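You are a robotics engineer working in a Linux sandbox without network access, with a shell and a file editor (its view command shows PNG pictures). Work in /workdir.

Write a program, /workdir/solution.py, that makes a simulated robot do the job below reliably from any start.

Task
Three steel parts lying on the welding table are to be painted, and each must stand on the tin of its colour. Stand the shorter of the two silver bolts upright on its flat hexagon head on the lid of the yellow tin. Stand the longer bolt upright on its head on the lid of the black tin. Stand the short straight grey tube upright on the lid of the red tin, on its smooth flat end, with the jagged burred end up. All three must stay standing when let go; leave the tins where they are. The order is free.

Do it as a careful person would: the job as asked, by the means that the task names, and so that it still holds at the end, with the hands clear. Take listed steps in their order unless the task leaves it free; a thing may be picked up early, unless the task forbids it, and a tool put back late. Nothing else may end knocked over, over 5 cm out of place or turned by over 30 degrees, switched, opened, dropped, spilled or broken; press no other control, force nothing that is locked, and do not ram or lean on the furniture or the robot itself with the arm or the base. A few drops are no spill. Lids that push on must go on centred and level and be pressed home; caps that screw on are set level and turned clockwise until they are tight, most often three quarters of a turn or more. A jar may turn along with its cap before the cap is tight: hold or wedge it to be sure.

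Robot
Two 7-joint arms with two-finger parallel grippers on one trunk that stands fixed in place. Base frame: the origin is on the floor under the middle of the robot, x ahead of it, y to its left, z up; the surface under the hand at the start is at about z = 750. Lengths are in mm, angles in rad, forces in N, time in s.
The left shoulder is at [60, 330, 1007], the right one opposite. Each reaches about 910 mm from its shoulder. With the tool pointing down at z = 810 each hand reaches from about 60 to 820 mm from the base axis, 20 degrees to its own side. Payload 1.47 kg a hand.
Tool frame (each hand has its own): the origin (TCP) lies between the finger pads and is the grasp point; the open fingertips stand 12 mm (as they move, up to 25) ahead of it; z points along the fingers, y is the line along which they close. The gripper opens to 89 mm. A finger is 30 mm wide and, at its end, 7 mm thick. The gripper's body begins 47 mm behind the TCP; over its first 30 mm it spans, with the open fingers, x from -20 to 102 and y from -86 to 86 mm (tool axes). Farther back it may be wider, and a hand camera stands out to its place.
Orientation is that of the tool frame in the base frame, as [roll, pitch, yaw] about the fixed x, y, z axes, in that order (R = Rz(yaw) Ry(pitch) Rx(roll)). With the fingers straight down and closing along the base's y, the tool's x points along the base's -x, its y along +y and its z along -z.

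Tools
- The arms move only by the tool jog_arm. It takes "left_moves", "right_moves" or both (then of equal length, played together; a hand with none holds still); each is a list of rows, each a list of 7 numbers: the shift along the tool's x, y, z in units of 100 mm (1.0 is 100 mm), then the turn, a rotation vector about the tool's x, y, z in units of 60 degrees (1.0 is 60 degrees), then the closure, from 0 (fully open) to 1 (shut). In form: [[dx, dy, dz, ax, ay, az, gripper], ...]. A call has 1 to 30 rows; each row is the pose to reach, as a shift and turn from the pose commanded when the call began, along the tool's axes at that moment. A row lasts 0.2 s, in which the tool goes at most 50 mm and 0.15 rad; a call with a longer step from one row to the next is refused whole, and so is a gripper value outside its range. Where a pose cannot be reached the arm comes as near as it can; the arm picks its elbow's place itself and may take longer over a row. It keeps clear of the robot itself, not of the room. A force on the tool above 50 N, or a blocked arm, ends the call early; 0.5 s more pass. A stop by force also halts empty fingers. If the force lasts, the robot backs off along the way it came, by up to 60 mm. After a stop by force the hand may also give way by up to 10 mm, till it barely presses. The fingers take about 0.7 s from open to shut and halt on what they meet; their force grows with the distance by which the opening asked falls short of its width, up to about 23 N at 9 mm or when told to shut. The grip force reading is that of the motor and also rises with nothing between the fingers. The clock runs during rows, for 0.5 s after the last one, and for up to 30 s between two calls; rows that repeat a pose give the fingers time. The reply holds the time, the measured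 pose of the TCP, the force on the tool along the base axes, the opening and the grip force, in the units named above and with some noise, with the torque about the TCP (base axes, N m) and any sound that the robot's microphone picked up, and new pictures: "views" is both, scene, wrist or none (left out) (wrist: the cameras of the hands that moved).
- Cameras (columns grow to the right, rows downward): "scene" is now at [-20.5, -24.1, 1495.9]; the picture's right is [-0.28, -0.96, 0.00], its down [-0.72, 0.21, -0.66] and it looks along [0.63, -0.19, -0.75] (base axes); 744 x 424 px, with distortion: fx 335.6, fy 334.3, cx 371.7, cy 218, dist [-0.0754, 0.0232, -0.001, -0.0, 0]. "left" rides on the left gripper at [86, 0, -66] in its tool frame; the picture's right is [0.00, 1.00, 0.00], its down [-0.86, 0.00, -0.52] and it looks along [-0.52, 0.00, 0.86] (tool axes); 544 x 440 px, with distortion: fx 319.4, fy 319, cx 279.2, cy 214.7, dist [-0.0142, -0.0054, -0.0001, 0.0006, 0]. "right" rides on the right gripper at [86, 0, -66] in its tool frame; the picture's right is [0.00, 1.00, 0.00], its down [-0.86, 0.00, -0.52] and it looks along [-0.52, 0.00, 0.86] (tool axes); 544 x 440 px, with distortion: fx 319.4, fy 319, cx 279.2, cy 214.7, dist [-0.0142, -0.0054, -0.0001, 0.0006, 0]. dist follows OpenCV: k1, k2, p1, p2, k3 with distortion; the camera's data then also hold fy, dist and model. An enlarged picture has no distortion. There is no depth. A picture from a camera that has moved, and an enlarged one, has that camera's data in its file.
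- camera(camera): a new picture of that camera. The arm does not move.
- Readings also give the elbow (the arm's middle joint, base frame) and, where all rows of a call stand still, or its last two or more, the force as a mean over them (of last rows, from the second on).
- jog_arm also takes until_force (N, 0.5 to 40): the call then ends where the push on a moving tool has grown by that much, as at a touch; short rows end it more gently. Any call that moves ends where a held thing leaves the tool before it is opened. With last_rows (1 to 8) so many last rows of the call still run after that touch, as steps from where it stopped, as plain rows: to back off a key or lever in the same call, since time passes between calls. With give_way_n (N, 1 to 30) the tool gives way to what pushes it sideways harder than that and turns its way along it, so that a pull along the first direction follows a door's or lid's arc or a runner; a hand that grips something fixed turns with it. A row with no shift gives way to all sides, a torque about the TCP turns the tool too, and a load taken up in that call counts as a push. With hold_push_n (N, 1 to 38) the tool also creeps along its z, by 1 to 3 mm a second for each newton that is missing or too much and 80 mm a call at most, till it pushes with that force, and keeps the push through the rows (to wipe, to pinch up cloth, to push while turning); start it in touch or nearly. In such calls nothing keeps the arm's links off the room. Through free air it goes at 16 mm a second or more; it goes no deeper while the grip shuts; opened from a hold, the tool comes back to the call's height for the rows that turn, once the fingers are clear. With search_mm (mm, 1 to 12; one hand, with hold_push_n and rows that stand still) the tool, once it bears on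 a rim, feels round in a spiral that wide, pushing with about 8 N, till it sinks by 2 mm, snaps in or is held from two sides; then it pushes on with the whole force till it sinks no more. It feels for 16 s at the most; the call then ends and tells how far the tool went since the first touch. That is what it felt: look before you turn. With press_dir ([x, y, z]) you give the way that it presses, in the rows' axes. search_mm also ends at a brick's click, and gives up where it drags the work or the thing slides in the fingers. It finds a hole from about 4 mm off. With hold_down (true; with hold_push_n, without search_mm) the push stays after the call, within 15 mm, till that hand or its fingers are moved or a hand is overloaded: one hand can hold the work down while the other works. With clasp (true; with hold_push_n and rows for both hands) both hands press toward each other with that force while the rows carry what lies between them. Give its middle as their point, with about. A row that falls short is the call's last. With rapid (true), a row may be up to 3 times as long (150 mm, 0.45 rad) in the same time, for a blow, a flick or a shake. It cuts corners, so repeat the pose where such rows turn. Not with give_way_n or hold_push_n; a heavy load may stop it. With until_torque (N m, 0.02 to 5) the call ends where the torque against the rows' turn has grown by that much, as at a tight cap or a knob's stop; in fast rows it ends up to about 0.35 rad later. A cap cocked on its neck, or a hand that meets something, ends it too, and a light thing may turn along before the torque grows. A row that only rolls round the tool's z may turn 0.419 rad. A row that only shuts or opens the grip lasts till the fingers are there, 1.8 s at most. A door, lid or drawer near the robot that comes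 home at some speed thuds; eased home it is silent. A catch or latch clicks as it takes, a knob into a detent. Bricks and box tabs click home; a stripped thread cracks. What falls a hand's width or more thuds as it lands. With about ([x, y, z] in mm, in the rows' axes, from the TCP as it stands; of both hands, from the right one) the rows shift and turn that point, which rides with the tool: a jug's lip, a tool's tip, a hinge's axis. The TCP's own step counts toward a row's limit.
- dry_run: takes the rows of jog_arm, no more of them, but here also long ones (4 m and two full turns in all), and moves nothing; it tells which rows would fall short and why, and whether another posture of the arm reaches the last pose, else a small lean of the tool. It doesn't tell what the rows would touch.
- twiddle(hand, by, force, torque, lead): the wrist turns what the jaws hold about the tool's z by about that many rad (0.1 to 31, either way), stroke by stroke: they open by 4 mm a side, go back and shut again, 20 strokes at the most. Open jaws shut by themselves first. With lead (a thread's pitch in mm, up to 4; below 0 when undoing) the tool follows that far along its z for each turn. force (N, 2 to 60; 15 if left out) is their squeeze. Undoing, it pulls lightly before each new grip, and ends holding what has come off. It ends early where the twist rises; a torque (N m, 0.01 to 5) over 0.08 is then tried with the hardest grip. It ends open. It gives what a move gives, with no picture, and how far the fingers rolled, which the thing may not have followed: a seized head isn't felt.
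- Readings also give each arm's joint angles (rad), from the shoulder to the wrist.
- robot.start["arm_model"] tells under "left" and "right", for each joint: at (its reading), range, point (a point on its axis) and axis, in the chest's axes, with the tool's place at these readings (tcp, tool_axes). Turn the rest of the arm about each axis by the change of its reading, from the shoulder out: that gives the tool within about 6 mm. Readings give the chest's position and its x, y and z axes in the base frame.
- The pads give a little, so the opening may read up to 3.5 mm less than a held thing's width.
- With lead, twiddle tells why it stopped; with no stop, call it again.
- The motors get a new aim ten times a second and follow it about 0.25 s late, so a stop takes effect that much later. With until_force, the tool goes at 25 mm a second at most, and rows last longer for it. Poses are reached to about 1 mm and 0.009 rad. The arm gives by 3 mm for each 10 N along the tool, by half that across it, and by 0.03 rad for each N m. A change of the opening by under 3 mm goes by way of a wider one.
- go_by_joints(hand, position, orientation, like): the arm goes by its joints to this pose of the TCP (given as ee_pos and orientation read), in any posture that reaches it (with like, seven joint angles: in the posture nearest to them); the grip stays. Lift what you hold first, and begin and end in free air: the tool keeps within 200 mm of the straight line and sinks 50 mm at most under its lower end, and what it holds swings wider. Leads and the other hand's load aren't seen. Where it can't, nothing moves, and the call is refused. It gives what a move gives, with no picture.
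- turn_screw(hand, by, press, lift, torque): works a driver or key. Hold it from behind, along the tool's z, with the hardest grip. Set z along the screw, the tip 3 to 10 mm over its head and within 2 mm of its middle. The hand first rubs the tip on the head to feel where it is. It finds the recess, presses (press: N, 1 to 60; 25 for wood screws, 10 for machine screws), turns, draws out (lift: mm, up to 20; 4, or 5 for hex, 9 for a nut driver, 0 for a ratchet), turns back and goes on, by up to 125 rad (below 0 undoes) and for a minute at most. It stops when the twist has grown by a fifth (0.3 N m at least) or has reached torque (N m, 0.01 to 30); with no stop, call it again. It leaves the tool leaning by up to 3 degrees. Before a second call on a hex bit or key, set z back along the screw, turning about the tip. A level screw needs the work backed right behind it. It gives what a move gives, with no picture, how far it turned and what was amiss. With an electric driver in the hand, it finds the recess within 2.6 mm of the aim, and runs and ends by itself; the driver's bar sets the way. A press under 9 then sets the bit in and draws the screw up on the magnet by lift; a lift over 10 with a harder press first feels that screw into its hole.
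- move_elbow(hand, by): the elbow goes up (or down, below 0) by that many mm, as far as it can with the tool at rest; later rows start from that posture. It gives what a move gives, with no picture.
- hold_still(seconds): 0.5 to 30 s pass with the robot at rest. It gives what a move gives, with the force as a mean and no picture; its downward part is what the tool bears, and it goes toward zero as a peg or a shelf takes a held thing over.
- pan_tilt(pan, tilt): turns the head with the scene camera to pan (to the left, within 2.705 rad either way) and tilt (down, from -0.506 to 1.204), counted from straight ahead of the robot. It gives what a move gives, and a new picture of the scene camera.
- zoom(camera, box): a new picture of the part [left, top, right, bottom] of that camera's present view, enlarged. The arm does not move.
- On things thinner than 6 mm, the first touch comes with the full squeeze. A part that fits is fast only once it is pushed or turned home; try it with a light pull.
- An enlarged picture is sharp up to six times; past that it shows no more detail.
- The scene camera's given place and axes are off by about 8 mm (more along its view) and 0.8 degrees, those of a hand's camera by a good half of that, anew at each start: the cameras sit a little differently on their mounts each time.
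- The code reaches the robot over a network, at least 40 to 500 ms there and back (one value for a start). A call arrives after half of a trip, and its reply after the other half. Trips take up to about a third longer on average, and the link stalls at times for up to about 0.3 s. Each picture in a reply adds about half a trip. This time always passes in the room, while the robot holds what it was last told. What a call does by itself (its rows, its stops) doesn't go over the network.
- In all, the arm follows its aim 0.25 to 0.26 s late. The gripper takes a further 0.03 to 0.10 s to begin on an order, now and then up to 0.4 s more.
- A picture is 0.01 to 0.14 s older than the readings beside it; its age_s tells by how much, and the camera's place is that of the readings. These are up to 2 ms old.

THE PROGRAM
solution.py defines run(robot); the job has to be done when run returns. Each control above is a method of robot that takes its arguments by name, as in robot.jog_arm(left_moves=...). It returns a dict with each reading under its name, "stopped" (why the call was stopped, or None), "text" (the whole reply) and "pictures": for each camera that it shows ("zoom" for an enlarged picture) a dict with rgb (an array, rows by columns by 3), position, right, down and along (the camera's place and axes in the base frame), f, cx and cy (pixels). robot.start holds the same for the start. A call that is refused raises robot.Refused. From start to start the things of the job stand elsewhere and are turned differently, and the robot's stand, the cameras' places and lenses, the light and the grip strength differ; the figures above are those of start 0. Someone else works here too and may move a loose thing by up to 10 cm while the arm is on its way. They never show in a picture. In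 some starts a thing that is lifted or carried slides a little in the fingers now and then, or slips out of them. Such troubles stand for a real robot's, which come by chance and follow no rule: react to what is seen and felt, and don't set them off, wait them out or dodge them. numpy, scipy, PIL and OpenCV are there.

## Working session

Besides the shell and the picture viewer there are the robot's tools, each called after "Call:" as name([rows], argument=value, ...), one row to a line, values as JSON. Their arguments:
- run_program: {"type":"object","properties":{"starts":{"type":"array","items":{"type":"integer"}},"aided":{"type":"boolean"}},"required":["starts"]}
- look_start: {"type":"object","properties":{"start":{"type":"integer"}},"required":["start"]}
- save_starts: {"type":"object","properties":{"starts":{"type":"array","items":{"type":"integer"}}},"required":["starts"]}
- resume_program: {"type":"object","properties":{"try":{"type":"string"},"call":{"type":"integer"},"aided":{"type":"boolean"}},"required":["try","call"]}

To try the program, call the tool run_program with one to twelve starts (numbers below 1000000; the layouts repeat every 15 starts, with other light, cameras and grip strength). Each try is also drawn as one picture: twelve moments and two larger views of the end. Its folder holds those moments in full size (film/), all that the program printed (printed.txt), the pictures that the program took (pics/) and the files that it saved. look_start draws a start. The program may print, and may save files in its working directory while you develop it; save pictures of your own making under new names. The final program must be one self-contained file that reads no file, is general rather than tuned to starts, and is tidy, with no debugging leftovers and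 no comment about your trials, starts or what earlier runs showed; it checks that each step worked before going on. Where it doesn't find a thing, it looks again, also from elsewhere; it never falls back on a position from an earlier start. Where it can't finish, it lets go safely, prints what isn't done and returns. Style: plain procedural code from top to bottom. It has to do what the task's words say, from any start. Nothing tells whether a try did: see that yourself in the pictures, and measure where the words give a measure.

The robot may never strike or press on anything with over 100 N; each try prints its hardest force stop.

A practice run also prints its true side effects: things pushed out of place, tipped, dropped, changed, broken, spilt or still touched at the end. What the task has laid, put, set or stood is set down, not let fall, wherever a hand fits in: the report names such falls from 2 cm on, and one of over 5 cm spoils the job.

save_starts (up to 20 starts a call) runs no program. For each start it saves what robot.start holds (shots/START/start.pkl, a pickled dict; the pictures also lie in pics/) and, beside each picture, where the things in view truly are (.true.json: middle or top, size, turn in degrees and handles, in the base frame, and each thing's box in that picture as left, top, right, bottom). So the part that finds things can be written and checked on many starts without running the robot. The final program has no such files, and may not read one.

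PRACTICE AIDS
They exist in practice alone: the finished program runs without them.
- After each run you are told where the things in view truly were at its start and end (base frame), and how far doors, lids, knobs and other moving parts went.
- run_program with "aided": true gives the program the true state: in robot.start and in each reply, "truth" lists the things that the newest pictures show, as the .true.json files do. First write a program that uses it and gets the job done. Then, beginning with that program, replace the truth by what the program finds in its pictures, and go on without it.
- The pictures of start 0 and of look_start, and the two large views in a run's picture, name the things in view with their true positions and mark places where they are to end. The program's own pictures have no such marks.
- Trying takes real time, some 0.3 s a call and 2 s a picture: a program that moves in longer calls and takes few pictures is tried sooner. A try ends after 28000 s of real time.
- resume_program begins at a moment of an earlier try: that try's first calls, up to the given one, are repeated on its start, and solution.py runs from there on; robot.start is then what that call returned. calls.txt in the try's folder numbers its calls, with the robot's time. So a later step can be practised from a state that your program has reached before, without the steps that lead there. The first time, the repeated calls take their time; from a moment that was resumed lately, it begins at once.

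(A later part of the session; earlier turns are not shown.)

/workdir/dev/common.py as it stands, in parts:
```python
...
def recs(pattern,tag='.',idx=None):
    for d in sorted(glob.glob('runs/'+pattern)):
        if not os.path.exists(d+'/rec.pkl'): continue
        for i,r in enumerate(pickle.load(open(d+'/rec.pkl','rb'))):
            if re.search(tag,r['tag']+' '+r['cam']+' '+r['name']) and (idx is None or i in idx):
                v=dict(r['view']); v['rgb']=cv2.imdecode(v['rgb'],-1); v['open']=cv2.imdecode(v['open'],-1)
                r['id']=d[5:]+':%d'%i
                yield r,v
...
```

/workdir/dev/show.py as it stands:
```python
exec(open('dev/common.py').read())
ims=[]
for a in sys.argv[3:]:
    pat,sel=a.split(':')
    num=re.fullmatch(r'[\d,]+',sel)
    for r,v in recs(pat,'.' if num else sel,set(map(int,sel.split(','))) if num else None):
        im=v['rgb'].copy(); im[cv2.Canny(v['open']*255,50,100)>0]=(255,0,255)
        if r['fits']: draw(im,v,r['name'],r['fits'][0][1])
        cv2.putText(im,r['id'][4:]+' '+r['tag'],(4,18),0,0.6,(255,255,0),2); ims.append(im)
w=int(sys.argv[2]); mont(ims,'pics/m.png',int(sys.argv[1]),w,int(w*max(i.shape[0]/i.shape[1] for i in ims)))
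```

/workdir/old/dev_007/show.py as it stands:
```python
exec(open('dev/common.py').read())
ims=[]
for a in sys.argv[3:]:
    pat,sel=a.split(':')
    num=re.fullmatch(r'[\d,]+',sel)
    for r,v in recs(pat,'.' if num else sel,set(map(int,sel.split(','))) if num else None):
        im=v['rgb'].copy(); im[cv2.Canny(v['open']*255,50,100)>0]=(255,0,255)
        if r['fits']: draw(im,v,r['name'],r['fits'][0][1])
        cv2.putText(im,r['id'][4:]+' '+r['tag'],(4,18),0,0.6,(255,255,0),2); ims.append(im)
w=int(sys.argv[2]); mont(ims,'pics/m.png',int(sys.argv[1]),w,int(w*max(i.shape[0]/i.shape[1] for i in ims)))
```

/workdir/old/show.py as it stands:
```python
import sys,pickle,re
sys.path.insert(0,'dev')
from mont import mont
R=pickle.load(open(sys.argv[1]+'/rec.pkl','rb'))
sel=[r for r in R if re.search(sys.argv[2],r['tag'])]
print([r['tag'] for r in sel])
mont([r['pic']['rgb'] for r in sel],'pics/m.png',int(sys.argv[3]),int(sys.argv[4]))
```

Call:
run_program(starts=[45,46,47,48,50,51,55,56], aided=true)

```text
start 45: the program ran to its end; ended at 608 s after 357 calls; force stops 0; side effects: none; picture: runs/008_start45/film.png
truly, at the start (base frame, mm): 40 mm hex bolt middle [554.0, -140.0, 759.0], turned -90.0 degrees; yellow enamel tin middle [862.0, -101.0, 800.0], turned 73.0 degrees; 55 mm hex bolt middle [562.0, 0.0, 759.0], turned -90.0 degrees; black enamel tin middle [681.0, -37.0, 800.0], turned -67.0 degrees; tube stub middle [465.0, 180.0, 767.0], turned -90.0 degrees; primer tin middle [765.0, 207.0, 800.0], turned 167.0 degrees; tube handle middle [733.0, -386.0, 764.0], turned -148.0 degrees
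truly, at the end (base frame, mm): 40 mm hex bolt middle [864.0, -98.0, 874.0], turned 98.0 degrees; yellow enamel tin middle [862.0, -101.0, 800.0], turned 73.0 degrees; 55 mm hex bolt middle [681.0, -40.0, 882.0], turned -54.0 degrees; black enamel tin middle [681.0, -37.0, 800.0], turned -67.0 degrees; tube stub middle [766.0, 207.0, 905.0], turned 131.0 degrees; primer tin middle [767.0, 208.0, 800.0], turned 167.0 degrees
truly, parts that move: locking pliers lever turns from 0 (shut) to 30 (open) degrees: 0 at the start, 0 to 0 on the way, 0 at the end; locking pliers lever turns from 0 (shut) to 30 (open) degrees: 0 at the start, 0 to 0 on the way, 0 at the end; locking pliers lever turns from 0 (shut) to 30 (open) degrees: 0 at the start, 0 to 0 on the way, 0 at the end
inject lie short bolt
inject near tube
inject hover long bolt
clock 603 real 1222 {'PLAN': 14, 'LOST': 7, 'FAILED': 1, 'REFUSED': 0}

start 46: the program ran to its end; ended at 562 s after 341 calls; force stops 0; side effects: none; picture: runs/008_start46/film.png
truly, at the start (base frame, mm): 40 mm hex bolt middle [454.0, -140.0, 759.0], turned -90.0 degrees; yellow enamel tin middle [678.0, -150.0, 800.0], turned 145.0 degrees; 55 mm hex bolt middle [462.0, 0.0, 759.0], turned -90.0 degrees; black enamel tin middle [844.0, -49.0, 800.0], turned 116.0 degrees; tube stub middle [365.0, 180.0, 767.0], turned -90.0 degrees; primer tin middle [546.0, 194.0, 800.0], turned 110.0 degrees
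truly, at the end (base frame, mm): 40 mm hex bolt middle [677.0, -151.0, 874.0], turned -152.0 degrees; yellow enamel tin middle [678.0, -150.0, 800.0], turned 145.0 degrees; 55 mm hex bolt middle [844.0, -48.0, 882.0], turned 141.0 degrees; black enamel tin middle [844.0, -49.0, 800.0], turned 116.0 degrees; tube stub middle [559.0, 290.0, 905.0], turned 77.0 degrees; primer tin middle [559.0, 293.0, 800.0], turned 109.0 degrees; tube handle middle [634.0, -385.0, 764.0], turned -148.0 degrees
truly, parts that move: locking pliers lever turns from 0 (shut) to 30 (open) degrees: 0 at the start, 0 to 0 on the way, 0 at the end; locking pliers lever turns from 0 (shut) to 30 (open) degrees: 0 at the start, 0 to 0 on the way, 0 at the end; locking pliers lever turns from 0 (shut) to 30 (open) degrees: 0 at the start, 0 to 0 on the way, 0 at the end; locking pliers lever turns from 0 (shut) to 30 (open) degrees: 0 at the start, 0 to 0 on the way, 0 at the end; tube tote handle turns from 0 (shut) to 95 (open) degrees: 0 at the start, 0 to 0 on the way, 0 at the end
inject lie long bolt
inject table short bolt
inject hover tube
clock 557 real 1141 {'PLAN': 12, 'LOST': 8, 'FAILED': 2, 'REFUSED': 0}

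start 47: the program ran to its end; ended at 461 s after 266 calls; force stops 0; side effects: none; picture: runs/008_start47/film.png
truly, at the start (base frame, mm): 40 mm hex bolt middle [554.0, -140.0, 759.0], turned -90.0 degrees; yellow enamel tin middle [848.0, -90.0, 800.0], turned -109.0 degrees; 55 mm hex bolt middle [562.0, 0.0, 759.0], turned -90.0 degrees; black enamel tin middle [706.0, 33.0, 800.0], turned 8.0 degrees; tube stub middle [465.0, 180.0, 767.0], turned -90.0 degrees; primer tin middle [658.0, 318.0, 800.0], turned 17.0 degrees
truly, at the end (base frame, mm): 40 mm hex bolt middle [829.0, 4.0, 874.0], turned 142.0 degrees; yellow enamel tin middle [828.0, 4.0, 800.0], turned -107.0 degrees; 55 mm hex bolt middle [705.0, 34.0, 882.0], turned -46.0 degrees; black enamel tin middle [706.0, 33.0, 800.0], turned 8.0 degrees; tube stub middle [658.0, 316.0, 905.0], turned -72.0 degrees; primer tin middle [658.0, 318.0, 800.0], turned 17.0 degrees
truly, parts that move: locking pliers lever turns from 0 (shut) to 30 (open) degrees: 0 at the start, 0 to 0 on the way, 0 at the end; locking pliers lever turns from 0 (shut) to 30 (open) degrees: 0 at the start, 0 to 0 on the way, 0 at the end; locking pliers lever turns from 0 (shut) to 30 (open) degrees: 0 at the start, 0 to 0 on the way, 0 at the end; locking pliers lever turns from 0 (shut) to 30 (open) degrees: 0 at the start, 0 to 0 on the way, 0 at the end; tube tote handle turns from 0 (shut) to 95 (open) degrees: 0 at the start, 0 to 0 on the way, 0 at the end
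inject near short bolt
inject hover long bolt
inject near tube
clock 456 real 918 {'PLAN': 9, 'LOST': 3, 'FAILED': 1, 'REFUSED': 0}

start 48: the program ran to its end; ended at 675 s after 446 calls; force stops 0; side effects: none; picture: runs/008_start48/film.png
truly, at the start (base frame, mm): 40 mm hex bolt middle [554.0, -190.0, 759.0], turned -90.0 degrees; yellow enamel tin middle [667.0, -69.0, 800.0], turned 92.0 degrees; 55 mm hex bolt middle [562.0, -50.0, 759.0], turned -90.0 degrees; black enamel tin middle [868.0, 100.0, 800.0], turned -35.0 degrees; tube stub middle [465.0, 130.0, 767.0], turned -90.0 degrees; primer tin middle [616.0, 164.0, 800.0], turned -68.0 degrees
truly, at the end (base frame, mm): 40 mm hex bolt middle [668.0, -71.0, 874.0], turned -160.0 degrees; yellow enamel tin middle [667.0, -69.0, 800.0], turned 92.0 degrees; 55 mm hex bolt middle [909.0, 166.0, 882.0], turned 119.0 degrees; black enamel tin middle [911.0, 166.0, 800.0], turned -28.0 degrees; tube stub middle [616.0, 163.0, 905.0], turned 63.0 degrees; primer tin middle [617.0, 165.0, 800.0], turned -68.0 degrees
truly, parts that move: locking pliers lever turns from 0 (shut) to 30 (open) degrees: 0 at the start, 0 to 0 on the way, 0 at the end; locking pliers lever turns from 0 (shut) to 30 (open) degrees: 0 at the start, 0 to 0 on the way, 0 at the end; tube tote handle turns from 0 (shut) to 95 (open) degrees: 0 at the start, 0 to 0 on the way, 0 at the end; locking pliers lever turns from 0 (shut) to 30 (open) degrees: 0 at the start, 0 to 0 on the way, 0 at the end; locking pliers lever turns from 0 (shut) to 30 (open) degrees: 0 at the start, 0 to 0 on the way, 0 at the end; locking pliers lever turns from 0 (shut) to 30 (open) degrees: 0 at the start, 0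 to 0 on the way, 0 at the end
inject near long bolt
inject near short bolt
inject near tube
clock 671 real 1393 {'PLAN': 16, 'LOST': 9, 'FAILED': 1, 'REFUSED': 0}

start 50: the program ran to its end; ended at 416 s after 271 calls; force stops 0; side effects: none; picture: runs/008_start50/film.png
truly, at the start (base frame, mm): 40 mm hex bolt middle [554.0, -140.0, 759.0], turned -90.0 degrees; yellow enamel tin middle [790.0, -134.0, 800.0], turned 37.0 degrees; 55 mm hex bolt middle [562.0, 0.0, 759.0], turned -90.0 degrees; black enamel tin middle [620.0, 171.0, 800.0], turned -46.0 degrees; tube stub middle [465.0, 180.0, 767.0], turned -90.0 degrees; primer tin middle [749.0, 147.0, 800.0], turned 165.0 degrees
truly, at the end (base frame, mm): 40 mm hex bolt middle [793.0, -134.0, 874.0], turned -128.0 degrees; yellow enamel tin middle [790.0, -134.0, 800.0], turned 37.0 degrees; 55 mm hex bolt middle [623.0, 174.0, 882.0], turned -138.0 degrees; black enamel tin middle [621.0, 172.0, 800.0], turned -46.0 degrees; tube stub middle [749.0, 148.0, 905.0], turned 176.0 degrees; primer tin middle [749.0, 147.0, 800.0], turned 165.0 degrees
truly, parts that move: locking pliers lever turns from 0 (shut) to 30 (open) degrees: 0 at the start, 0 to 0 on the way, 0 at the end; locking pliers lever turns from 0 (shut) to 30 (open) degrees: 0 at the start, 0 to 0 on the way, 0 at the end; locking pliers lever turns from 0 (shut) to 30 (open) degrees: 0 at the start, 0 to 0 on the way, 0 at the end
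inject near short bolt
inject low tube
inject near long bolt
clock 413 real 896 {'PLAN': 10, 'LOST': 3, 'FAILED': 1, 'REFUSED': 0}

start 51: the program ran to its end; ended at 364 s after 213 calls; force stops 0; side effects: bolt was dropped, not set down; picture: runs/008_start51/film.png
truly, at the start (base frame, mm): 40 mm hex bolt middle [554.0, -190.0, 759.0], turned -90.0 degrees; yellow enamel tin middle [697.0, -152.0, 800.0], turned -16.0 degrees; 55 mm hex bolt middle [562.0, -50.0, 759.0], turned -90.0 degrees; black enamel tin middle [839.0, -59.0, 800.0], turned -50.0 degrees; tube stub middle [465.0, 130.0, 767.0], turned -90.0 degrees; primer tin middle [662.0, 387.0, 800.0], turned 76.0 degrees
truly, at the end (base frame, mm): 40 mm hex bolt middle [696.0, -153.0, 874.0], turned -157.0 degrees; yellow enamel tin middle [697.0, -152.0, 800.0], turned -16.0 degrees; 55 mm hex bolt middle [916.0, 22.0, 759.0], turned 125.0 degrees; black enamel tin middle [839.0, -59.0, 800.0], turned -50.0 degrees; tube stub middle [663.0, 389.0, 905.0], turned 63.0 degrees; primer tin middle [662.0, 387.0, 800.0], turned 76.0 degrees
truly, parts that move: locking pliers lever turns from 0 (shut) to 30 (open) degrees: 0 at the start, 0 to 0 on the way, 0 at the end; locking pliers lever turns from 0 (shut) to 30 (open) degrees: 0 at the start, 0 to 0 on the way, 0 at the end; locking pliers lever turns from 0 (shut) to 30 (open) degrees: 0 at the start, 0 to 0 on the way, 0 at the end; locking pliers lever turns from 0 (shut) to 30 (open) degrees: 0 at the start, 0 to 0 on the way, 0 at the end; tube tote handle turns from 0 (shut) to 95 (open) degrees: 0 at the start, 0 to 0 on the way, 0 at the end; locking pliers lever turns from 0 (shut) to 30 (open)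 degrees: 0 at the start, 0 to 0 on the way, 0 at the end
inject hover long bolt
inject lie short bolt
inject hover tube
Not done: the long bolt was not seen standing on the black tin.
clock 361 real 758 {'PLAN': 13, 'LOST': 3, 'FAILED': 0, 'REFUSED': 0}

start 55: the program ran to its end; ended at 595 s after 406 calls; force stops 0; side effects: none; picture: runs/008_start55/film.png
truly, at the start (base frame, mm): 40 mm hex bolt middle [454.0, -140.0, 759.0], turned -90.0 degrees; yellow enamel tin middle [691.0, -132.0, 800.0], turned 40.0 degrees; 55 mm hex bolt middle [462.0, 0.0, 759.0], turned -90.0 degrees; black enamel tin middle [630.0, 52.0, 800.0], turned 110.0 degrees; tube stub middle [365.0, 180.0, 767.0], turned -90.0 degrees; primer tin middle [785.0, 60.0, 800.0], turned -147.0 degrees; tube handle middle [633.0, -386.0, 764.0], turned -148.0 degrees
truly, at the end (base frame, mm): 40 mm hex bolt middle [692.0, -131.0, 874.0], turned 26.0 degrees; yellow enamel tin middle [691.0, -132.0, 800.0], turned 40.0 degrees; 55 mm hex bolt middle [631.0, 53.0, 882.0], turned -39.0 degrees; black enamel tin middle [630.0, 52.0, 800.0], turned 110.0 degrees; tube stub middle [785.0, 61.0, 905.0], turned 8.0 degrees; primer tin middle [785.0, 60.0, 800.0], turned -147.0 degrees; tube handle middle [633.0, -386.0, 764.0], turned -148.0 degrees
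truly, parts that move: locking pliers lever turns from 0 (shut) to 30 (open) degrees: 0 at the start, 0 to 0 on the way, 0 at the end; locking pliers lever turns from 0 (shut) to 30 (open) degrees: 0 at the start, 0 to 0 on the way, 0 at the end; locking pliers lever turns from 0 (shut) to 30 (open) degrees: 0 at the start, 0 to 0 on the way, 0 at the end; locking pliers lever turns from 0 (shut) to 30 (open) degrees: 0 at the start, 0 to 0 on the way, 0 at the end
inject table tube
inject near short bolt
inject lie long bolt
clock 592 real 1297 {'PLAN': 11, 'LOST': 3, 'FAILED': 3, 'REFUSED': 0}

start 56: the program ran to its end; ended at 381 s after 222 calls; force stops 0; side effects: none; picture: runs/008_start56/film.png
truly, at the start (base frame, mm): 40 mm hex bolt middle [504.0, -90.0, 759.0], turned -90.0 degrees; yellow enamel tin middle [809.0, -125.0, 800.0], turned 90.0 degrees; 55 mm hex bolt middle [512.0, 50.0, 759.0], turned -90.0 degrees; black enamel tin middle [734.0, 0.0, 800.0], turned -156.0 degrees; tube stub middle [415.0, 230.0, 767.0], turned -90.0 degrees; primer tin middle [640.0, 187.0, 800.0], turned 74.0 degrees
truly, at the end (base frame, mm): 40 mm hex bolt middle [809.0, -125.0, 874.0], turned 131.0 degrees; yellow enamel tin middle [809.0, -125.0, 800.0], turned 90.0 degrees; 55 mm hex bolt middle [736.0, 1.0, 882.0], turned 169.0 degrees; black enamel tin middle [734.0, 0.0, 800.0], turned -156.0 degrees; tube stub middle [642.0, 185.0, 905.0], turned -91.0 degrees; primer tin middle [640.0, 187.0, 800.0], turned 74.0 degrees; clevis arm middle [552.0, -705.0, 777.0], turned -86.0 degrees; tube handle middle [683.0, -336.0, 764.0], turned -148.0 degrees
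truly, parts that move: locking pliers lever turns from 0 (shut) to 30 (open) degrees: 0 at the start, 0 to 0 on the way, 0 at the end
inject near short bolt
inject near long bolt
inject near tube
clock 376 real 755 {'PLAN': 8, 'LOST': 3, 'FAILED': 1, 'REFUSED': 0}
```

```bash
cd /workdir; for s in 45 46 47 48 50 51 55 56; do echo == $s; grep -E 'PLAN|INJECT|LOST|FAILED|bears False' runs/008_start$s/log.txt | cut -c1-130 | sed 's/== PLAN//' | awk '{$1=$1};1' | uniq -f1; done
```

```text
== 45
51.1 short bolt right lay lean 0 w14 cost 1.0 [ 555 -140] 0 -> [ 555 -140] -40
71.4 TAKE FAILED
78.7 short bolt right lay lean 0 w14 cost 1.3 [ 576 -189] 0 -> [ 555 -140] -40
114.3 short bolt right STAND lean 44 w14 cost 0.0 [ 555 -140] -40 -> [863 -98] up lid
144.8 INJECT lie short bolt
148.9 LOST short bolt [ 846. -101. 910.]
165.9 short bolt right STAND lean 44 w14 cost 0.0 [866 -99] up lid -> [863 -98] up lid
195.2 tube left STAND lean 31 w34 cost 2.4 [464 178] -179 -> [763 207] up lid
222.3 LOST tube [636. 226. 918.]
240.7 tube right lay lean -20 w34 cost 7.7 [698 167] 79 -> [524 178] 119
267.3 LOST tube [681. 125. 920.]
285.2 tube right lay lean -20 w34 cost 7.6 [698 173] 85 -> [524 178] 119
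325.0 tube left STAND lean 44 w34 cost 0.0 [524 178] 119 -> [763 207] up lid
348.9 LOST tube [551. 198. 874.]
366.0 tube left STAND lean 44 w34 cost 0.0 [539 165] 104 -> [763 207] up lid
388.8 INJECT near tube
390.5 LOST tube [721. 165. 960.]
408.2 tube left STAND lean 44 w34 cost 0.0 [661 155] -130 -> [763 207] up lid
449.9 long bolt right lay lean -20 w14 cost 1.4 [562 -1] 0 -> [502 59] 20
486.2 long bolt left STAND lean 44 w14 cost 0.0 [502 59] 20 -> [679 -35] up lid
510.5 LOST long bolt [518. 66. 900.]
529.8 long bolt left STAND lean 38 w14 cost 0.8 [511 75] 15 -> [679 -35] up lid
553.0 INJECT hover long bolt
554.7 LOST long bolt [661. -47. 934.]
573.6 long bolt left STAND lean 44 w14 cost 0.0 [675 -31] up lid -> [679 -35] up lid
== 46
61.5 long bolt right STAND lean 31 w14 cost 1.5 [462 1] 0 -> [844 -50] up lid
82.3 LOST long bolt [475. -0. 936.]
99.7 long bolt left STAND lean 44 w14 cost 1.2 [474 11] 16 -> [844 -50] up lid
120.2 LOST long bolt [659. 55. 873.]
138.9 long bolt left lay lean -20 w14 cost 2.2 [630 88] 70 -> [522 1] 140
189.8 long bolt right STAND lean 44 w14 cost 0.0 [522 1] 140 -> [844 -50] up lid
213.4 INJECT lie long bolt
216.5 LOST long bolt [829. -49. 884.]
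254.7 long bolt right STAND lean 44 w14 cost 0.6 [844 -50] 171 lid -> [844 -50] up lid
295.1 short bolt right STAND lean 31 w14 cost 2.4 [ 455 -140] 2 -> [ 678 -150] up lid
319.4 INJECT table short bolt
322.4 LOST short bolt [ 670. -130. 897.]
339.0 short bolt left STAND lean 44 w14 cost 0.0 [ 678 -150] up lid -> [ 678 -150] up lid
367.7 tube left lay lean -20 w34 cost 1.2 [364 180] -179 -> [364 120] -160
389.6 LOST tube [360. 118. 817.]
405.6 tube left STAND lean 44 w34 cost 2.3 [367 140] -163 -> [560 294] up lid
427.8 LOST tube [354. 136. 910.]
444.0 tube left STAND lean 44 w34 cost 2.1 [369 141] -163 -> [560 294] up lid
471.1 INJECT hover tube
472.8 LOST tube [557. 305. 958.]
487.1 tube left STAND lean 44 w34 cost 0.0 [563 292] up lid -> [560 294] up lid
503.9 bears False dz 41.3
503.9 SET DOWN FAILED
505.9 bears False dz 41.0
505.9 SET DOWN FAILED
507.4 LOST tube [571. 299. 960.]
525.1 tube left STAND lean 44 w34 cost 0.0 [563 290] up lid -> [558 294] up lid
== 47
54.6 short bolt right lay lean 0 w14 cost 0.9 [ 555 -140] -1 -> [ 555 -140] -40
89.1 short bolt right STAND lean 44 w14 cost 0.0 [ 555 -140] -40 -> [850 -90] up lid
116.0 INJECT near short bolt
117.7 LOST short bolt [ 793. -118. 932.]
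137.5 short bolt right STAND lean 44 w14 cost 1.6 [ 805 -183] -105 -> [850 -90] up lid
161.8 SET DOWN FAILED
208.8 short bolt right STAND lean 44 w14 cost 2.2 [ 805 -183] -105 -> [830 5] up lid
251.3 long bolt left lay lean 0 w14 cost 1.1 [563 1] 0 -> [503 1] 40
290.7 long bolt left STAND lean 44 w14 cost 0.0 [503 1] 40 -> [706 33] up lid
318.9 INJECT hover long bolt
320.7 LOST long bolt [691. 20. 936.]
338.5 long bolt left STAND lean 44 w14 cost 0.0 [705 32] up lid -> [706 33] up lid
368.1 tube left STAND lean 31 w34 cost 2.4 [464 179] -179 -> [658 317] up lid
397.4 INJECT near tube
399.2 LOST tube [600. 283. 956.]
416.1 tube left STAND lean 44 w34 cost 0.0 [551 269] -161 -> [658 317] up lid
== 48
42.5 long bolt left lay lean -20 w14 cost 2.1 [562 -49] 0 -> [502 -49] 80
73.9 long bolt left STAND lean 44 w14 cost 0.0 [502 -49] 80 -> [870 96] up lid
95.0 INJECT near long bolt
96.6 LOST long bolt [790. 80. 938.]
151.2 long bolt left STAND lean 49 w14 cost 3.6 [806 85] up -> [870 96] up lid
168.0 SET DOWN FAILED
206.4 long bolt left STAND lean 49 w14 cost 9.8 [806 85] up -> [913 163] up lid
223.6 LOST long bolt [796. 101. 938.]
238.3 long bolt left STAND lean 49 w14 cost 9.8 [801 82] up -> [913 163] up lid
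252.1 LOST long bolt [790. 101. 932.]
268.8 long bolt left lay lean -36 w22 cost 12.8 [843 88] 24 -> [502 11] 20
292.5 LOST long bolt [473. 5. 865.]
305.1 long bolt left STAND lean 31 w14 cost 4.1 [541 2] -113 -> [913 163] up lid
342.1 short bolt right lay lean 0 w14 cost 1.0 [ 554 -190] 0 -> [ 554 -190] -40
372.1 short bolt right STAND lean 44 w14 cost 0.0 [ 554 -190] -40 -> [666 -69] up lid
392.8 LOST short bolt [ 551. -184. 859.]
408.0 short bolt right STAND lean 49 w14 cost 3.3 [ 544 -202] up -> [666 -69] up lid
424.9 LOST short bolt [ 661. -122. 930.]
439.4 short bolt right STAND lean 44 w14 cost 5.2 [ 617 -128] -173 -> [666 -69] up lid
462.8 INJECT near short bolt
464.4 LOST short bolt [ 621. -138. 931.]
489.0 short bolt right STAND lean 49 w14 cost 3.4 [ 631 -123] up -> [666 -69] up lid
516.6 tube right STAND lean 44 w34 cost 0.0 [465 127] -179 -> [614 162] up lid
534.9 LOST tube [452. 129. 859.]
551.5 tube left STAND lean 44 w34 cost 0.0 [470 77] 179 -> [614 162] up lid
576.6 INJECT near tube
578.1 LOST tube [558. 139. 958.]
592.2 tube right lay lean 0 w34 cost 4.9 [621 26] -37 -> [502 11] -80
633.7 tube right STAND lean 44 w34 cost 0.0 [502 11] -80 -> [614 162] up lid
== 50
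44.5 short bolt right lay lean 0 w14 cost 1.0 [ 554 -139] 0 -> [ 554 -139] -40
54.0 TAKE FAILED
71.3 short bolt right lay lean -20 w14 cost 2.3 [ 628 -165] 0 -> [ 554 -139] -40
103.8 short bolt right STAND lean 44 w14 cost 0.0 [ 554 -139] -40 -> [ 789 -135] up lid
124.8 INJECT near short bolt
126.4 LOST short bolt [ 698. -118. 933.]
156.8 short bolt right STAND lean 49 w14 cost 3.3 [ 710 -132] up -> [ 789 -135] up lid
183.9 tube right STAND lean 44 w34 cost 0.6 [464 179] -179 -> [748 148] up lid
210.2 INJECT low tube
212.8 LOST tube [741. 143. 930.]
225.7 tube left STAND lean 44 w34 cost 0.0 [752 155] up lid -> [748 148] up lid
259.3 long bolt right lay lean 0 w14 cost 1.1 [561 2] 0 -> [554 -79] -40
293.2 long bolt right STAND lean 44 w14 cost 0.0 [554 -79] -40 -> [619 172] up lid
316.9 INJECT near long bolt
318.9 LOST long bolt [562. 103. 935.]
334.0 long bolt left lay lean 0 w64 cost 15.9 [627 117] 4 -> [561 62] -59
374.5 long bolt right STAND lean 44 w14 cost 0.0 [561 62] -59 -> [619 172] up lid
== 51
50.9 long bolt left lay lean 0 w14 cost 1.5 [562 -49] 0 -> [502 -49] -59
84.2 long bolt right STAND lean 44 w14 cost 0.0 [502 -49] -59 -> [840 -56] up lid
109.2 INJECT hover long bolt
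111.7 LOST long bolt [819. -55. 937.]
131.8 NO PLAN long bolt
131.8 short bolt right lay lean -20 w14 cost 2.6 [ 553 -189] 0 -> [ 493 -129] -40
169.7 NO PLAN long bolt
169.7 short bolt right STAND lean 44 w14 cost 0.0 [ 493 -129] -40 -> [ 695 -151] up lid
196.5 INJECT lie short bolt
199.4 LOST short bolt [ 699. -168. 884.]
234.1 NO PLAN long bolt
234.1 short bolt right STAND lean 44 w14 cost 0.6 [ 697 -150] -82 lid -> [ 695 -151] up lid
274.6 NO PLAN long bolt
274.6 tube left STAND lean 44 w34 cost 0.2 [463 129] 179 -> [661 386] up lid
309.5 INJECT hover tube
311.2 LOST tube [656. 396. 958.]
325.8 NO PLAN long bolt
325.8 tube left STAND lean 44 w34 cost 0.0 [665 384] up lid -> [661 386] up lid
361.5 NO PLAN long bolt
== 55
56.3 tube right STAND lean 44 w34 cost 0.6 [362 181] 179 -> [782 61] up lid
80.2 INJECT table tube
82.9 LOST tube [369. 174. 824.]
98.1 tube left STAND lean 44 w34 cost 0.1 [361 184] up -> [782 61] up lid
132.6 short bolt right STAND lean 38 w14 cost 1.8 [ 453 -140] -1 -> [ 689 -132] up lid
155.8 INJECT near short bolt
157.4 LOST short bolt [ 619. -134. 932.]
170.4 short bolt left STAND lean 44 w14 cost 0.0 [ 585 -126] 140 -> [ 689 -132] up lid
205.4 long bolt right lay lean 0 w14 cost 0.8 [460 2] 0 -> [400 2] -19
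237.0 long bolt right STAND lean 44 w14 cost 0.0 [400 2] -19 -> [630 53] up lid
262.8 INJECT lie long bolt
265.5 LOST long bolt [620. 64. 884.]
313.4 long bolt right lay lean 0 w14 cost 14.8 [ 695 -112] 83 lid -> [520 2] 119
335.6 TAKE FAILED
364.1 long bolt right lay lean 0 w14 cost 14.8 [ 695 -112] 83 lid -> [520 2] 119
387.6 TAKE FAILED
417.7 long bolt right lay lean 0 w14 cost 15.2 [ 694 -112] 84 lid -> [520 2] 119
441.1 TAKE FAILED
516.6 long bolt right lay lean -20 w14 cost 3.4 [617 64] -36 lid -> [520 -58] -80
556.5 long bolt left STAND lean 31 w14 cost 2.1 [519 -70] 97 -> [630 53] up lid
== 56
54.4 short bolt right STAND lean 31 w14 cost 2.0 [504 -88] 0 -> [ 805 -123] up lid
82.3 INJECT near short bolt
84.3 LOST short bolt [ 738. -105. 931.]
100.8 short bolt right STAND lean 44 w14 cost 0.0 [633 -55] -76 -> [ 805 -123] up lid
141.7 long bolt left STAND lean 31 w14 cost 2.8 [511 52] 0 -> [736 0] up lid
150.9 TAKE FAILED
159.6 long bolt right STAND lean 38 w14 cost 0.9 [451 12] -1 -> [736 0] up lid
184.5 INJECT near long bolt
186.2 LOST long bolt [659. 13. 934.]
206.7 long bolt left lay lean 0 w14 cost 11.3 [681 42] 88 -> [571 -8] 100
244.8 long bolt left STAND lean 44 w14 cost 0.0 [571 -8] 100 -> [736 0] up lid
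286.6 tube right STAND lean 44 w34 cost 2.2 [414 232] 179 -> [642 189] up lid
315.4 INJECT near tube
317.2 LOST tube [573. 165. 959.]
333.6 tube left STAND lean 44 w34 cost 0.0 [501 129] -145 -> [642 189] up lid
```

```bash
cd /workdir; for s in 45 46 47 48 50 55 56; do echo == $s; grep -B3 FAILED runs/008_start$s/log.txt | sed 's/ q \[[^]]*\]//' | cut -c1-170; done
```

```text
== 45
  69.2    . r jog 1 [569.0, -141.0, 777.6] miss 0.2 0.007 gap 27.4 0.1 F [0.4, 0.0, 0.5]  
  69.2 #16 refit8 right short bolt 0.23 [ 581 -165] 14; 0.14 [ 586 -142] -2  TRUE [ 575 -187  759] yaw -90 tilt 95
  71.4    . r jog 5 [569.1, -141.1, 842.0] miss 0.6 0.000 gap 27.4 0.0 F [0.1, 0.5, -0.4]  
  71.4 TAKE FAILED
== 46
 502.2 #115 refit16 left red tin 0.41 [558 294] up; 0.22 [498 353] up  TRUE [559 293 800] yaw 109 tilt 0
 503.9    . l jog 8 [567.9, 301.5, 959.8] miss 29.3 0.004 gap 33.2 24.3 F [0.6, -1.0, 0.7] stopped in row 2 (left hand): the force on the tool changed by as much as was a
 503.9 bears False dz 41.3
 503.9 SET DOWN FAILED
--
 504.8    . l jog 1 [570.8, 299.4, 959.5] miss 1.5 0.006 gap 33.2 24.2 F [-0.8, 0.2, 2.5]  
 505.9    . l jog 8 [571.2, 299.0, 959.5] miss 29.0 0.005 gap 33.2 24.2 F [-0.6, 0.0, 0.3] stopped in row 2 (left hand): the force on the tool changed by as much as was a
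 505.9 bears False dz 41.0
 505.9 SET DOWN FAILED
== 47
 156.1    . r jog 5 [797.6, -202.2, 899.3] miss 1.7 0.003 gap 13.7 28.0 F [0.4, -0.9, -0.7]  
 161.8    . r jog 24 [831.1, -85.5, 933.8] miss 2.3 0.007 gap 13.7 27.8 F [0.5, 0.1, -1.0]  
 161.8 #37 refit16 right yellow tin 0.10 [871 -61] up; 0.10 [830 -73] up  TRUE [828   4 800] yaw -107 tilt 0
 161.8 SET DOWN FAILED
== 48
 166.7    . l jog 6 [786.8, 80.6, 936.1] miss 1.7 0.003 gap 13.7 21.5 F [0.3, 0.2, -1.9]  
 168.0    . l jog 4 [849.2, 96.5, 937.7] miss 2.0 0.008 gap 13.7 21.7 F [-0.2, -0.2, -0.8]  
 168.0 #46 refit16 left black tin 0.27 [896 156] up; 0.27 [832 156] up  TRUE [911 166 800] yaw -28 tilt 0
 168.0 SET DOWN FAILED
== 50
  51.6 route 36 [1070.  835.]
  54.0    . r swing 0.01 [566.1, -138.5, 835.2] miss 0.2 0.004 gap 27.5 0.0 F [-0.4, 0.5, -0.1]  
  54.0 #12 refit18 right short bolt 0.13 [ 573 -164] 7; 0.12 [ 542 -113] 6  TRUE [ 615 -162  759] yaw -89 tilt 95
  54.0 TAKE FAILED
== 55
 333.0    . r fingers [693.1, -81.3, 878.8]  gap 0.0 20.5 F [0.2, -0.3, -0.7]  
 334.1    . r fingers [693.1, -81.3, 878.9]  gap 24.0 0.0 F [-0.1, 0.6, 0.8]  
 335.6    . r jog 5 [692.7, -81.4, 943.9] miss 0.4 0.002 gap 24.0 0.1 F [-0.5, -0.4, -0.5]  
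 335.6 TAKE FAILED
--
 384.9    . r fingers [692.6, -81.3, 878.8]  gap 0.2 20.5 F [-0.8, 0.4, -0.5]  
 386.1    . r fingers [692.6, -81.3, 878.8]  gap 24.2 0.0 F [-0.3, 0.5, 0.0]  
 387.6    . r jog 5 [691.9, -80.8, 944.1] miss 0.9 0.001 gap 24.2 0.0 F [-0.8, -0.2, -0.8]  
 387.6 TAKE FAILED
--
 438.5    . r fingers [691.8, -81.9, 879.1]  gap 0.2 20.2 F [-0.1, -0.8, 0.3]  
 439.6    . r fingers [691.8, -81.9, 879.1]  gap 24.0 0.1 F [-0.2, -0.7, 0.3]  
 441.1    . r jog 5 [691.5, -82.3, 944.2] miss 0.5 0.002 gap 24.0 0.1 F [-1.1, -0.7, -1.0]  
 441.1 TAKE FAILED
== 56
 148.0 route 40 [1070.  839.]
 150.9    . l swing 0.04 [524.4, 51.8, 839.0] miss 0.3 0.005 gap 40.2 0.0 F [0.5, -1.1, -0.2]  
 150.9 #30 refit18 left long bolt 0.31 [488  22] 2; 0.16 [514  33] 1  TRUE [463  22 759] yaw -90 tilt 93
 150.9 TAKE FAILED
```

```bash
cd /workdir; awk '$1>=487 && $1<=512' runs/008_start46/log.txt | cut -c1-200; echo; grep -n -E ' (50[2-7])\.' runs/008_start46/calls.txt | cut -c1-420 | head; echo; grep -h 'bears' runs/00[678]*/log.txt | awk '{print $5}' | sort -n | tr '\n' ' '
```

```text
 487.1    . l fingers [481.2, 424.1, 1038.5]  gap 88.7 0.2 F [0.7, 0.7, 0.1] q [-0.47 -0.22  0.    2.14  0.53  1.24  1.44]  
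 487.1 #114 inspect left tube 0.68 [563 292] up lid; 0.34 [582 266] up lid  TRUE [562 293 905] yaw 70 tilt 0
 487.1 == PLAN tube left STAND lean 44 w34 cost 0.0 [563 292] up lid -> [560 294] up lid
 490.5    . l fingers [481.2, 424.0, 1038.5]  gap 60.1 0.0 F [0.8, 1.1, 0.2] q [-0.47 -0.22  0.    2.14  0.53  1.24  1.44]  
 490.5 route 23 [1038. 1019.]
 492.9    . l swing 0.03 [572.2, 298.6, 1019.2] miss 0.9 0.001 gap 60.1 0.0 F [0.2, -0.2, -1.1] q [-0.17  0.8   0.04  0.82  0.45  2.18  0.7 ]  
 494.2    . l jog 3 [570.9, 300.3, 1007.8] miss 1.7 0.004 gap 60.1 0.0 F [-0.5, 0.2, 0.5] q [-0.17  0.78  0.03  0.88  0.44  2.15  0.67]  
 498.5    . l jog 18 [572.2, 298.3, 918.3] miss 0.9 0.005 gap 60.1 0.0 F [0.2, -0.1, -0.7] q [-0.15  0.78  0.01  1.12  0.41  1.92  0.56]  
 500.2    . l fingers [572.9, 298.2, 918.6]  gap 33.2 23.9 F [-0.5, -0.3, 0.0] q [-0.15  0.79  0.01  1.11  0.41  1.92  0.56]  
 500.2 route 29 [959. 959.]
 501.3    . l jog 2 [573.3, 297.9, 959.5] miss 1.0 0.002 gap 33.2 24.0 F [-0.5, -0.5, -0.1] q [-0.16  0.77  0.02  1.03  0.42  2.02  0.61]  
 502.2    . l jog 1 [567.8, 301.5, 959.8] miss 1.5 0.005 gap 33.2 24.0 F [1.3, -0.5, 2.8] q [-0.16  0.75  0.02  1.07  0.42  2.01  0.59]  
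 502.2 #115 refit16 left red tin 0.41 [558 294] up; 0.22 [498 353] up  TRUE [559 293 800] yaw 109 tilt 0
 503.9    . l jog 8 [567.9, 301.5, 959.8] miss 29.3 0.004 gap 33.2 24.3 F [0.6, -1.0, 0.7] q [-0.16  0.76  0.02  1.06  0.42  2.01  0.59] stopped in row 2 (left hand): the force on the tool changed by 
 503.9 bears False dz 41.3
 503.9 SET DOWN FAILED
 503.9 route 29 [960. 959.]
 504.8    . l jog 1 [570.8, 299.4, 959.5] miss 1.5 0.006 gap 33.2 24.2 F [-0.8, 0.2, 2.5] q [-0.16  0.77  0.02  1.04  0.42  2.01  0.61]  
 505.9    . l jog 8 [571.2, 299.0, 959.5] miss 29.0 0.005 gap 33.2 24.2 F [-0.6, 0.0, 0.3] q [-0.16  0.77  0.02  1.04  0.42  2.01  0.61] stopped in row 2 (left hand): the force on the tool changed by 
 505.9 bears False dz 41.0
 505.9 SET DOWN FAILED
 507.4    . l jog 24 [571.1, 299.1, 959.5] miss 19.2 0.002 gap 33.2 23.6 F [-0.3, -0.1, 0.2] q [-0.16  0.77  0.02  1.04  0.42  2.01  0.61] stopped in row 4 (left hand): the force on the tool changed b
 507.4 LOST tube [571. 299. 960.]
 509.4    . l fingers [571.1, 299.1, 959.4]  gap 59.9 0.0 F [-0.4, 0.0, -0.1] q [-0.16  0.77  0.02  1.04  0.43  2.01  0.6 ]  
 510.9    . l jog 5 [595.6, 318.7, 989.8] miss 21.4 0.004 gap 59.9 0.2 F [-0.9, 0.8, 0.1] q [-0.21  1.11  0.12  0.36  0.42  2.32  0.76]  
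 510.9 route 95 [ 990. 1070.]

302:302 502.2 s jog_arm
303:303 502.4 s camera
304:304 503.9 s jog_arm
305:305 504.8 s jog_arm
306:306 505.9 s jog_arm
307:307 507.4 s jog_arm

-3.2 -2.6 -2.1 -2.1 -1.7 -1.6 -1.6 -1.5 -1.5 -1.4 -1.3 -1.2 -1.2 -1.2 -1.1 -1.1 -1.1 -1.0 -1.0 -0.9 -0.9 -0.9 -0.9 -0.7 -0.7 -0.6 -0.6 -0.6 -0.5 -0.5 -0.5 -0.4 -0.4 -0.4 -0.2 -0.2 -0.2 -0.2 -0.1 -0.1 -0.1 -0.0 0.1 0.1 0.2 0.2 0.2 0.3 0.4 0.4 0.4 0.4 0.4 0.5 0.5 0.6 0.6 0.6 0.9 1.0 1.0 1.1 1.1 1.1 1.1 1.1 1.1 1.2 1.2 1.3 1.3 1.3 1.3 1.4 1.4 1.5 1.5 1.8 1.8 1.8 1.8 1.8 1.9 1.9 1.9 2.0 2.0 2.1 2.1 2.1 2.2 2.2 2.3 2.3 2.3 2.3 2.4 2.4 2.4 2.4 2.4 2.6 2.6 2.7 2.7 3.0 3.1 3.4 3.5 3.6 3.9 4.6 5.2 6.8 41.0 41.3 
```

```bash
cd /workdir; for p in "46 red" "47 yellow" "48 black"; do set -- $p; echo "== $1"; grep "$2 tin" runs/008_start$1/log.txt | sed -E 's/^ *([0-9.]+).*TRUE/\1/' | awk '{k=$2" "$3; if(k!=p){print last; print $0}; p=k; last=$0}'; done; echo; awk '$1>=265 && $1<=334' runs/008_start55/log.txt | grep '#' | grep -v 'tin ' | cut -c1-170; awk '$1>=441 && $1<=517' runs/008_start55/log.txt | grep '#' | grep 'long' | cut -c1-170
```

```text
== 46

20.8 [546 194 800] yaw 110 tilt 0
126.3 [546 194 800] yaw 110 tilt 0
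172.5 [559 293 800] yaw 109 tilt 0
== 47

6.7 [848 -90 800] yaw -109 tilt 0
122.0 [848 -90 800] yaw -109 tilt 0
161.8 [828   4 800] yaw -107 tilt 0
== 48

11.4 [868 100 800] yaw -35 tilt 0
100.6 [868 100 800] yaw -35 tilt 0
168.0 [911 166 800] yaw -28 tilt 0

 270.4 #61 is_still_there scene short bolt 0.59 [ 690 -130] up lid; 0.40 [ 702 -132] 174 lid  TRUE [ 692 -131  874] yaw 26 tilt 0
 270.4 #62 search_head scene long bolt 0.40 [ 706 -132] -11 lid; 0.39 [627  54] 137 lid  TRUE [628  55 859] yaw 45 tilt 93
 270.4 #63 search_head scene long bolt 0.41 [ 706 -133] -12 lid; 0.40 [630  55] 140 lid  TRUE [628  55 859] yaw 45 tilt 93
 270.4 #64 search_head scene long bolt 0.39 [629  55] 138 lid; 0.38 [ 706 -132] -10 lid  TRUE [628  55 859] yaw 45 tilt 93
 270.4 #65 search_head scene long bolt 0.16 [199 109] 28; 0.12 [221 201] 48  TRUE [628  55 859] yaw 45 tilt 93
 270.4 #66 search_head scene long bolt 0.20 [811 608] 2; 0.11 [739 356] -13  TRUE [628  55 859] yaw 45 tilt 93
 270.4 #67 search_head scene long bolt 0.33 [963 204] 22; 0.25 [1128  535] -117  TRUE [628  55 859] yaw 45 tilt 93
 270.4 #68 search_head scene long bolt 0.26 [ 707 -128] -20 lid; 0.15 [ 676 -116] 142 lid  TRUE [628  55 859] yaw 45 tilt 93
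 270.4 #69 search_head scene long bolt 0.12 [178 119] up; 0.09 [233 489] -179  TRUE [628  55 859] yaw 45 tilt 93
 270.4 #70 search_head scene long bolt 0.42 [ 706 -133] -11 lid; 0.22 [1076 -262] 53  TRUE [628  55 859] yaw 45 tilt 93
 294.5 #71 inspect right long bolt 0.19 [ 672 -125] 18 lid; 0.09 [ 682 -163] 140 lid  TRUE [628  55 859] yaw 45 tilt 93
 297.7 #72 inspect right long bolt 0.41 [ 694 -112] 83 lid; 0.08 [ 677 -101] up lid  TRUE [628  55 859] yaw 45 tilt 93
 301.0 #73 inspect right long bolt 0.08 [ 714 -156] -12 lid; 0.08 [ 708 -115] up lid  TRUE [628  55 859] yaw 45 tilt 93
 304.0 #74 search_head scene long bolt 0.20 [ 177 -589] 65; 0.11 [ 233 -634] 127  TRUE [628  55 859] yaw 45 tilt 93
 307.1 #75 inspect right long bolt 0.08 [ 696 -114] -89 lid; 0.08 [ 681 -159] 143 lid  TRUE [628  55 859] yaw 45 tilt 93
 310.4 #76 inspect right long bolt 0.43 [ 695 -112] 83 lid; 0.08 [ 663 -152] up lid  TRUE [628  55 859] yaw 45 tilt 93
 313.4 #77 is_still_there scene tube 0.68 [783  58] up lid; 0.59 [821  62] 3 lid  TRUE [785  61 905] yaw 8 tilt 0
 445.2 #101 inspect right long bolt 0.09 [ 675 -130] -5 lid; 0.09 [ 689 -139] 67 lid  TRUE [628  55 859] yaw 45 tilt 93
 448.1 #102 inspect right long bolt 0.28 [ 702 -134] -50 lid; 0.10 [ 707 -155] -26 lid  TRUE [628  55 859] yaw 45 tilt 93
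 454.2 #103 inspect left long bolt 0.17 [ 689 -144] 117 lid; 0.05 [ 736 -116] -88  TRUE [628  55 859] yaw 45 tilt 93
 458.0 #108 search_head scene long bolt 0.41 [ 707 -133] -10 lid; 0.39 [629  55] 140 lid  TRUE [628  55 859] yaw 45 tilt 93
 458.0 #109 search_head scene long bolt 0.43 [ 706 -132] -11 lid; 0.39 [629  55] 140 lid  TRUE [628  55 859] yaw 45 tilt 93
 467.9 #110 inspect right long bolt 0.08 [ 661 -117] -111 lid; 0.06 [ 743 -144] -64  TRUE [628  55 859] yaw 45 tilt 93
 470.6 #111 inspect right long bolt 0.40 [ 695 -110] 85 lid; 0.13 [ 695 -112] -87 lid  TRUE [628  55 859] yaw 45 tilt 93
 474.1 #112 inspect right long bolt 0.12 [ 725 -143] -53 lid; 0.07 [ 709 -115] up lid  TRUE [628  55 859] yaw 45 tilt 93
 477.1 #113 search_head scene long bolt 0.39 [628  54] 134 lid; 0.37 [ 706 -133] -9 lid  TRUE [628  55 859] yaw 45 tilt 93
 477.1 #114 search_head scene long bolt 0.32 [ 707 -127] -20 lid; 0.15 [ 708 -143] 12 lid  TRUE [628  55 859] yaw 45 tilt 93
 477.1 #115 search_head scene long bolt 0.40 [ 706 -133] -10 lid; 0.18 [1136 -301] 15  TRUE [628  55 859] yaw 45 tilt 93
 477.1 #116 search_head scene long bolt 0.12 [178 112] 78; 0.09 [242 228] -126  TRUE [628  55 859] yaw 45 tilt 93
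 477.1 #117 search_head scene long bolt 0.16 [ 232 -635] 129; 0.16 [ 176 -589] 65  TRUE [628  55 859] yaw 45 tilt 93
 477.1 #118 search_head scene long bolt 0.12 [815 608] 2; 0.12 [823 602] up  TRUE [628  55 859] yaw 45 tilt 93
 477.1 #119 search_head scene long bolt 0.31 [964 204] 22; 0.19 [1127  534] -116  TRUE [628  55 859] yaw 45 tilt 93
 477.1 #120 search_head scene long bolt 0.11 [223 205] 52; 0.09 [191 141] 119  TRUE [628  55 859] yaw 45 tilt 93
 495.1 #121 inspect right long bolt 0.06 [ 737 -106] -25; 0.04 [ 723 -101] -29  TRUE [628  55 859] yaw 45 tilt 93
 497.7 #122 inspect right long bolt 0.39 [ 695 -111] 85 lid; 0.09 [ 720 -112] 9 lid  TRUE [628  55 859] yaw 45 tilt 93
 502.0 #123 inspect right long bolt 0.09 [ 714 -155] -12 lid; 0.08 [ 724 -126] 42 lid  TRUE [628  55 859] yaw 45 tilt 93
 504.8 #124 inspect right long bolt 0.06 [ 742 -139] -60; 0.06 [ 741 -110] -29  TRUE [628  55 859] yaw 45 tilt 93
 507.5 #125 inspect right long bolt 0.40 [ 694 -112] 84 lid; 0.10 [ 714 -113] 33 lid  TRUE [628  55 859] yaw 45 tilt 93
 510.9 #126 inspect right long bolt 0.09 [ 709 -115] up lid; 0.07 [ 692 -116] 130 lid  TRUE [628  55 859] yaw 45 tilt 93
 513.5 #127 inspect right long bolt 0.43 [617  64] -36 lid; 0.39 [634  51] 137 lid  TRUE [628  55 859] yaw 45 tilt 93
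```

```bash
cd /workdir; python3 - <<'E'
exec(open('dev/common.py').read())
for r,v in recs('008_start46','.',{115}): print(r['truth'].get('tube'))
E
grep -h -E 'inspect.* lid;' runs/008*/log.txt | grep -v 'up lid;' | grep -E ' 859\]' | grep -v '628  55' | cut -c1-150
for p in "46 126 173" "47 122 162" "48 100 168"; do set -- $p; echo "== $1: largest force and stops while the tin moved"; awk -v a=$2 -v b=$3 '$1>=a && $1<=b' runs/008_start$1/log.txt | grep -o 'F \[[^]]*\]' | tr -d 'F[],' | awk '{f=sqrt($1*$1+$2*$2+$3*$3); if(f>m)m=f} END{print m}'; awk -v a=$2 -v b=$3 '$1>=a && $1<=b' runs/008_start$1/log.txt | grep -c stopped; done
awk '$1>=96 && $1<=152' runs/008_start48/log.txt | grep '#' | grep 'long' | cut -c1-150
python3 dev/show.py 3 544 008_start55:63,76,127 008_start46:115 '008_start51:inspect.*short'
```

```text
{'name': 'tube stub', 'centre': [558.0, 293.0, 905.0], 'size': [34.0, 34.0, 110.0], 'yaw': 74.0, 'tilt': 1, 'foot_top_z': [850.0, 960.0]}
 250.4 #61 inspect right long bolt 0.61 [844 -50] 171 lid; 0.41 [850 -51] -17 lid  TRUE [842 -51 859] yaw -103 tilt 94
 231.0 #58 inspect right short bolt 0.61 [ 697 -150] -82 lid; 0.43 [ 698 -166] 91 lid  TRUE [ 696 -152  859] yaw -172 tilt 95
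== 46: largest force and stops while the tin moved
1.43178
2
== 47: largest force and stops while the tin moved
1.2083
1
== 48: largest force and stops while the tin moved
1.93391
0
 100.6 #29 search_head scene long bolt 0.22 [794  79] up; 0.22 [782  77] up  TRUE [811  82 782] yaw -85 tilt 0
 100.6 #30 search_head scene long bolt 0.23 [1075  161] 26; 0.22 [786  78] up  TRUE [811  82 782] yaw -85 tilt 0
 100.6 #31 search_head scene long bolt 0.24 [787  78] up; 0.19 [778  78] up  TRUE [811  82 782] yaw -85 tilt 0
 100.6 #32 search_head scene long bolt 0.30 [1078  162] 26; 0.29 [914 571] 4  TRUE [811  82 782] yaw -85 tilt 0
 100.6 #33 search_head scene long bolt 0.18 [408 121] up; 0.14 [787 343] 105  TRUE [811  82 782] yaw -85 tilt 0
 100.6 #34 search_head scene long bolt 0.13 [1139 -372] -48; 0.07 [1132 -333] 154  TRUE [811  82 782] yaw -85 tilt 0
 100.6 #35 search_head scene long bolt 0.09 [299 166] 47; 0.08 [399 129] -141  TRUE [811  82 782] yaw -85 tilt 0
 100.6 #36 search_head scene long bolt 0.20 [ 549 -184] -21; 0.10 [ 674 -558] -76  TRUE [811  82 782] yaw -85 tilt 0
 100.6 #37 search_head scene long bolt 0.14 [406 120] up; 0.12 [386 117] -150  TRUE [811  82 782] yaw -85 tilt 0
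 100.6 #38 search_head scene long bolt 0.18 [ 237 -638] -110; 0.15 [ 198 -597] -16  TRUE [811  82 782] yaw -85 tilt 0
 126.0 #39 inspect left long bolt 0.20 [948 574] 34; 0.20 [914 565] 0  TRUE [811  82 782] yaw -85 tilt 0
 130.4 #40 inspect left long bolt 0.16 [952 580] 42; 0.14 [909 575] -174  TRUE [811  82 782] yaw -85 tilt 0
 132.6 #41 search_hands left long bolt 0.08 [884  74] -87 lid; 0.08 [837  64] -9 lid  TRUE [811  82 782] yaw -85 tilt 0
 135.8 #42 search_hands left long bolt 0.60 [811  85] up; 0.41 [819  66] -67  TRUE [811  82 782] yaw -85 tilt 0
 142.6 #43 inspect right long bolt 0.19 [780  85] -16; 0.14 [799  80] -64  TRUE [811  82 782] yaw -85 tilt 0
 148.3 #44 inspect left long bolt 0.62 [806  85] up; 0.39 [798  92] up  TRUE [811  82 782] yaw -85 tilt 0
```

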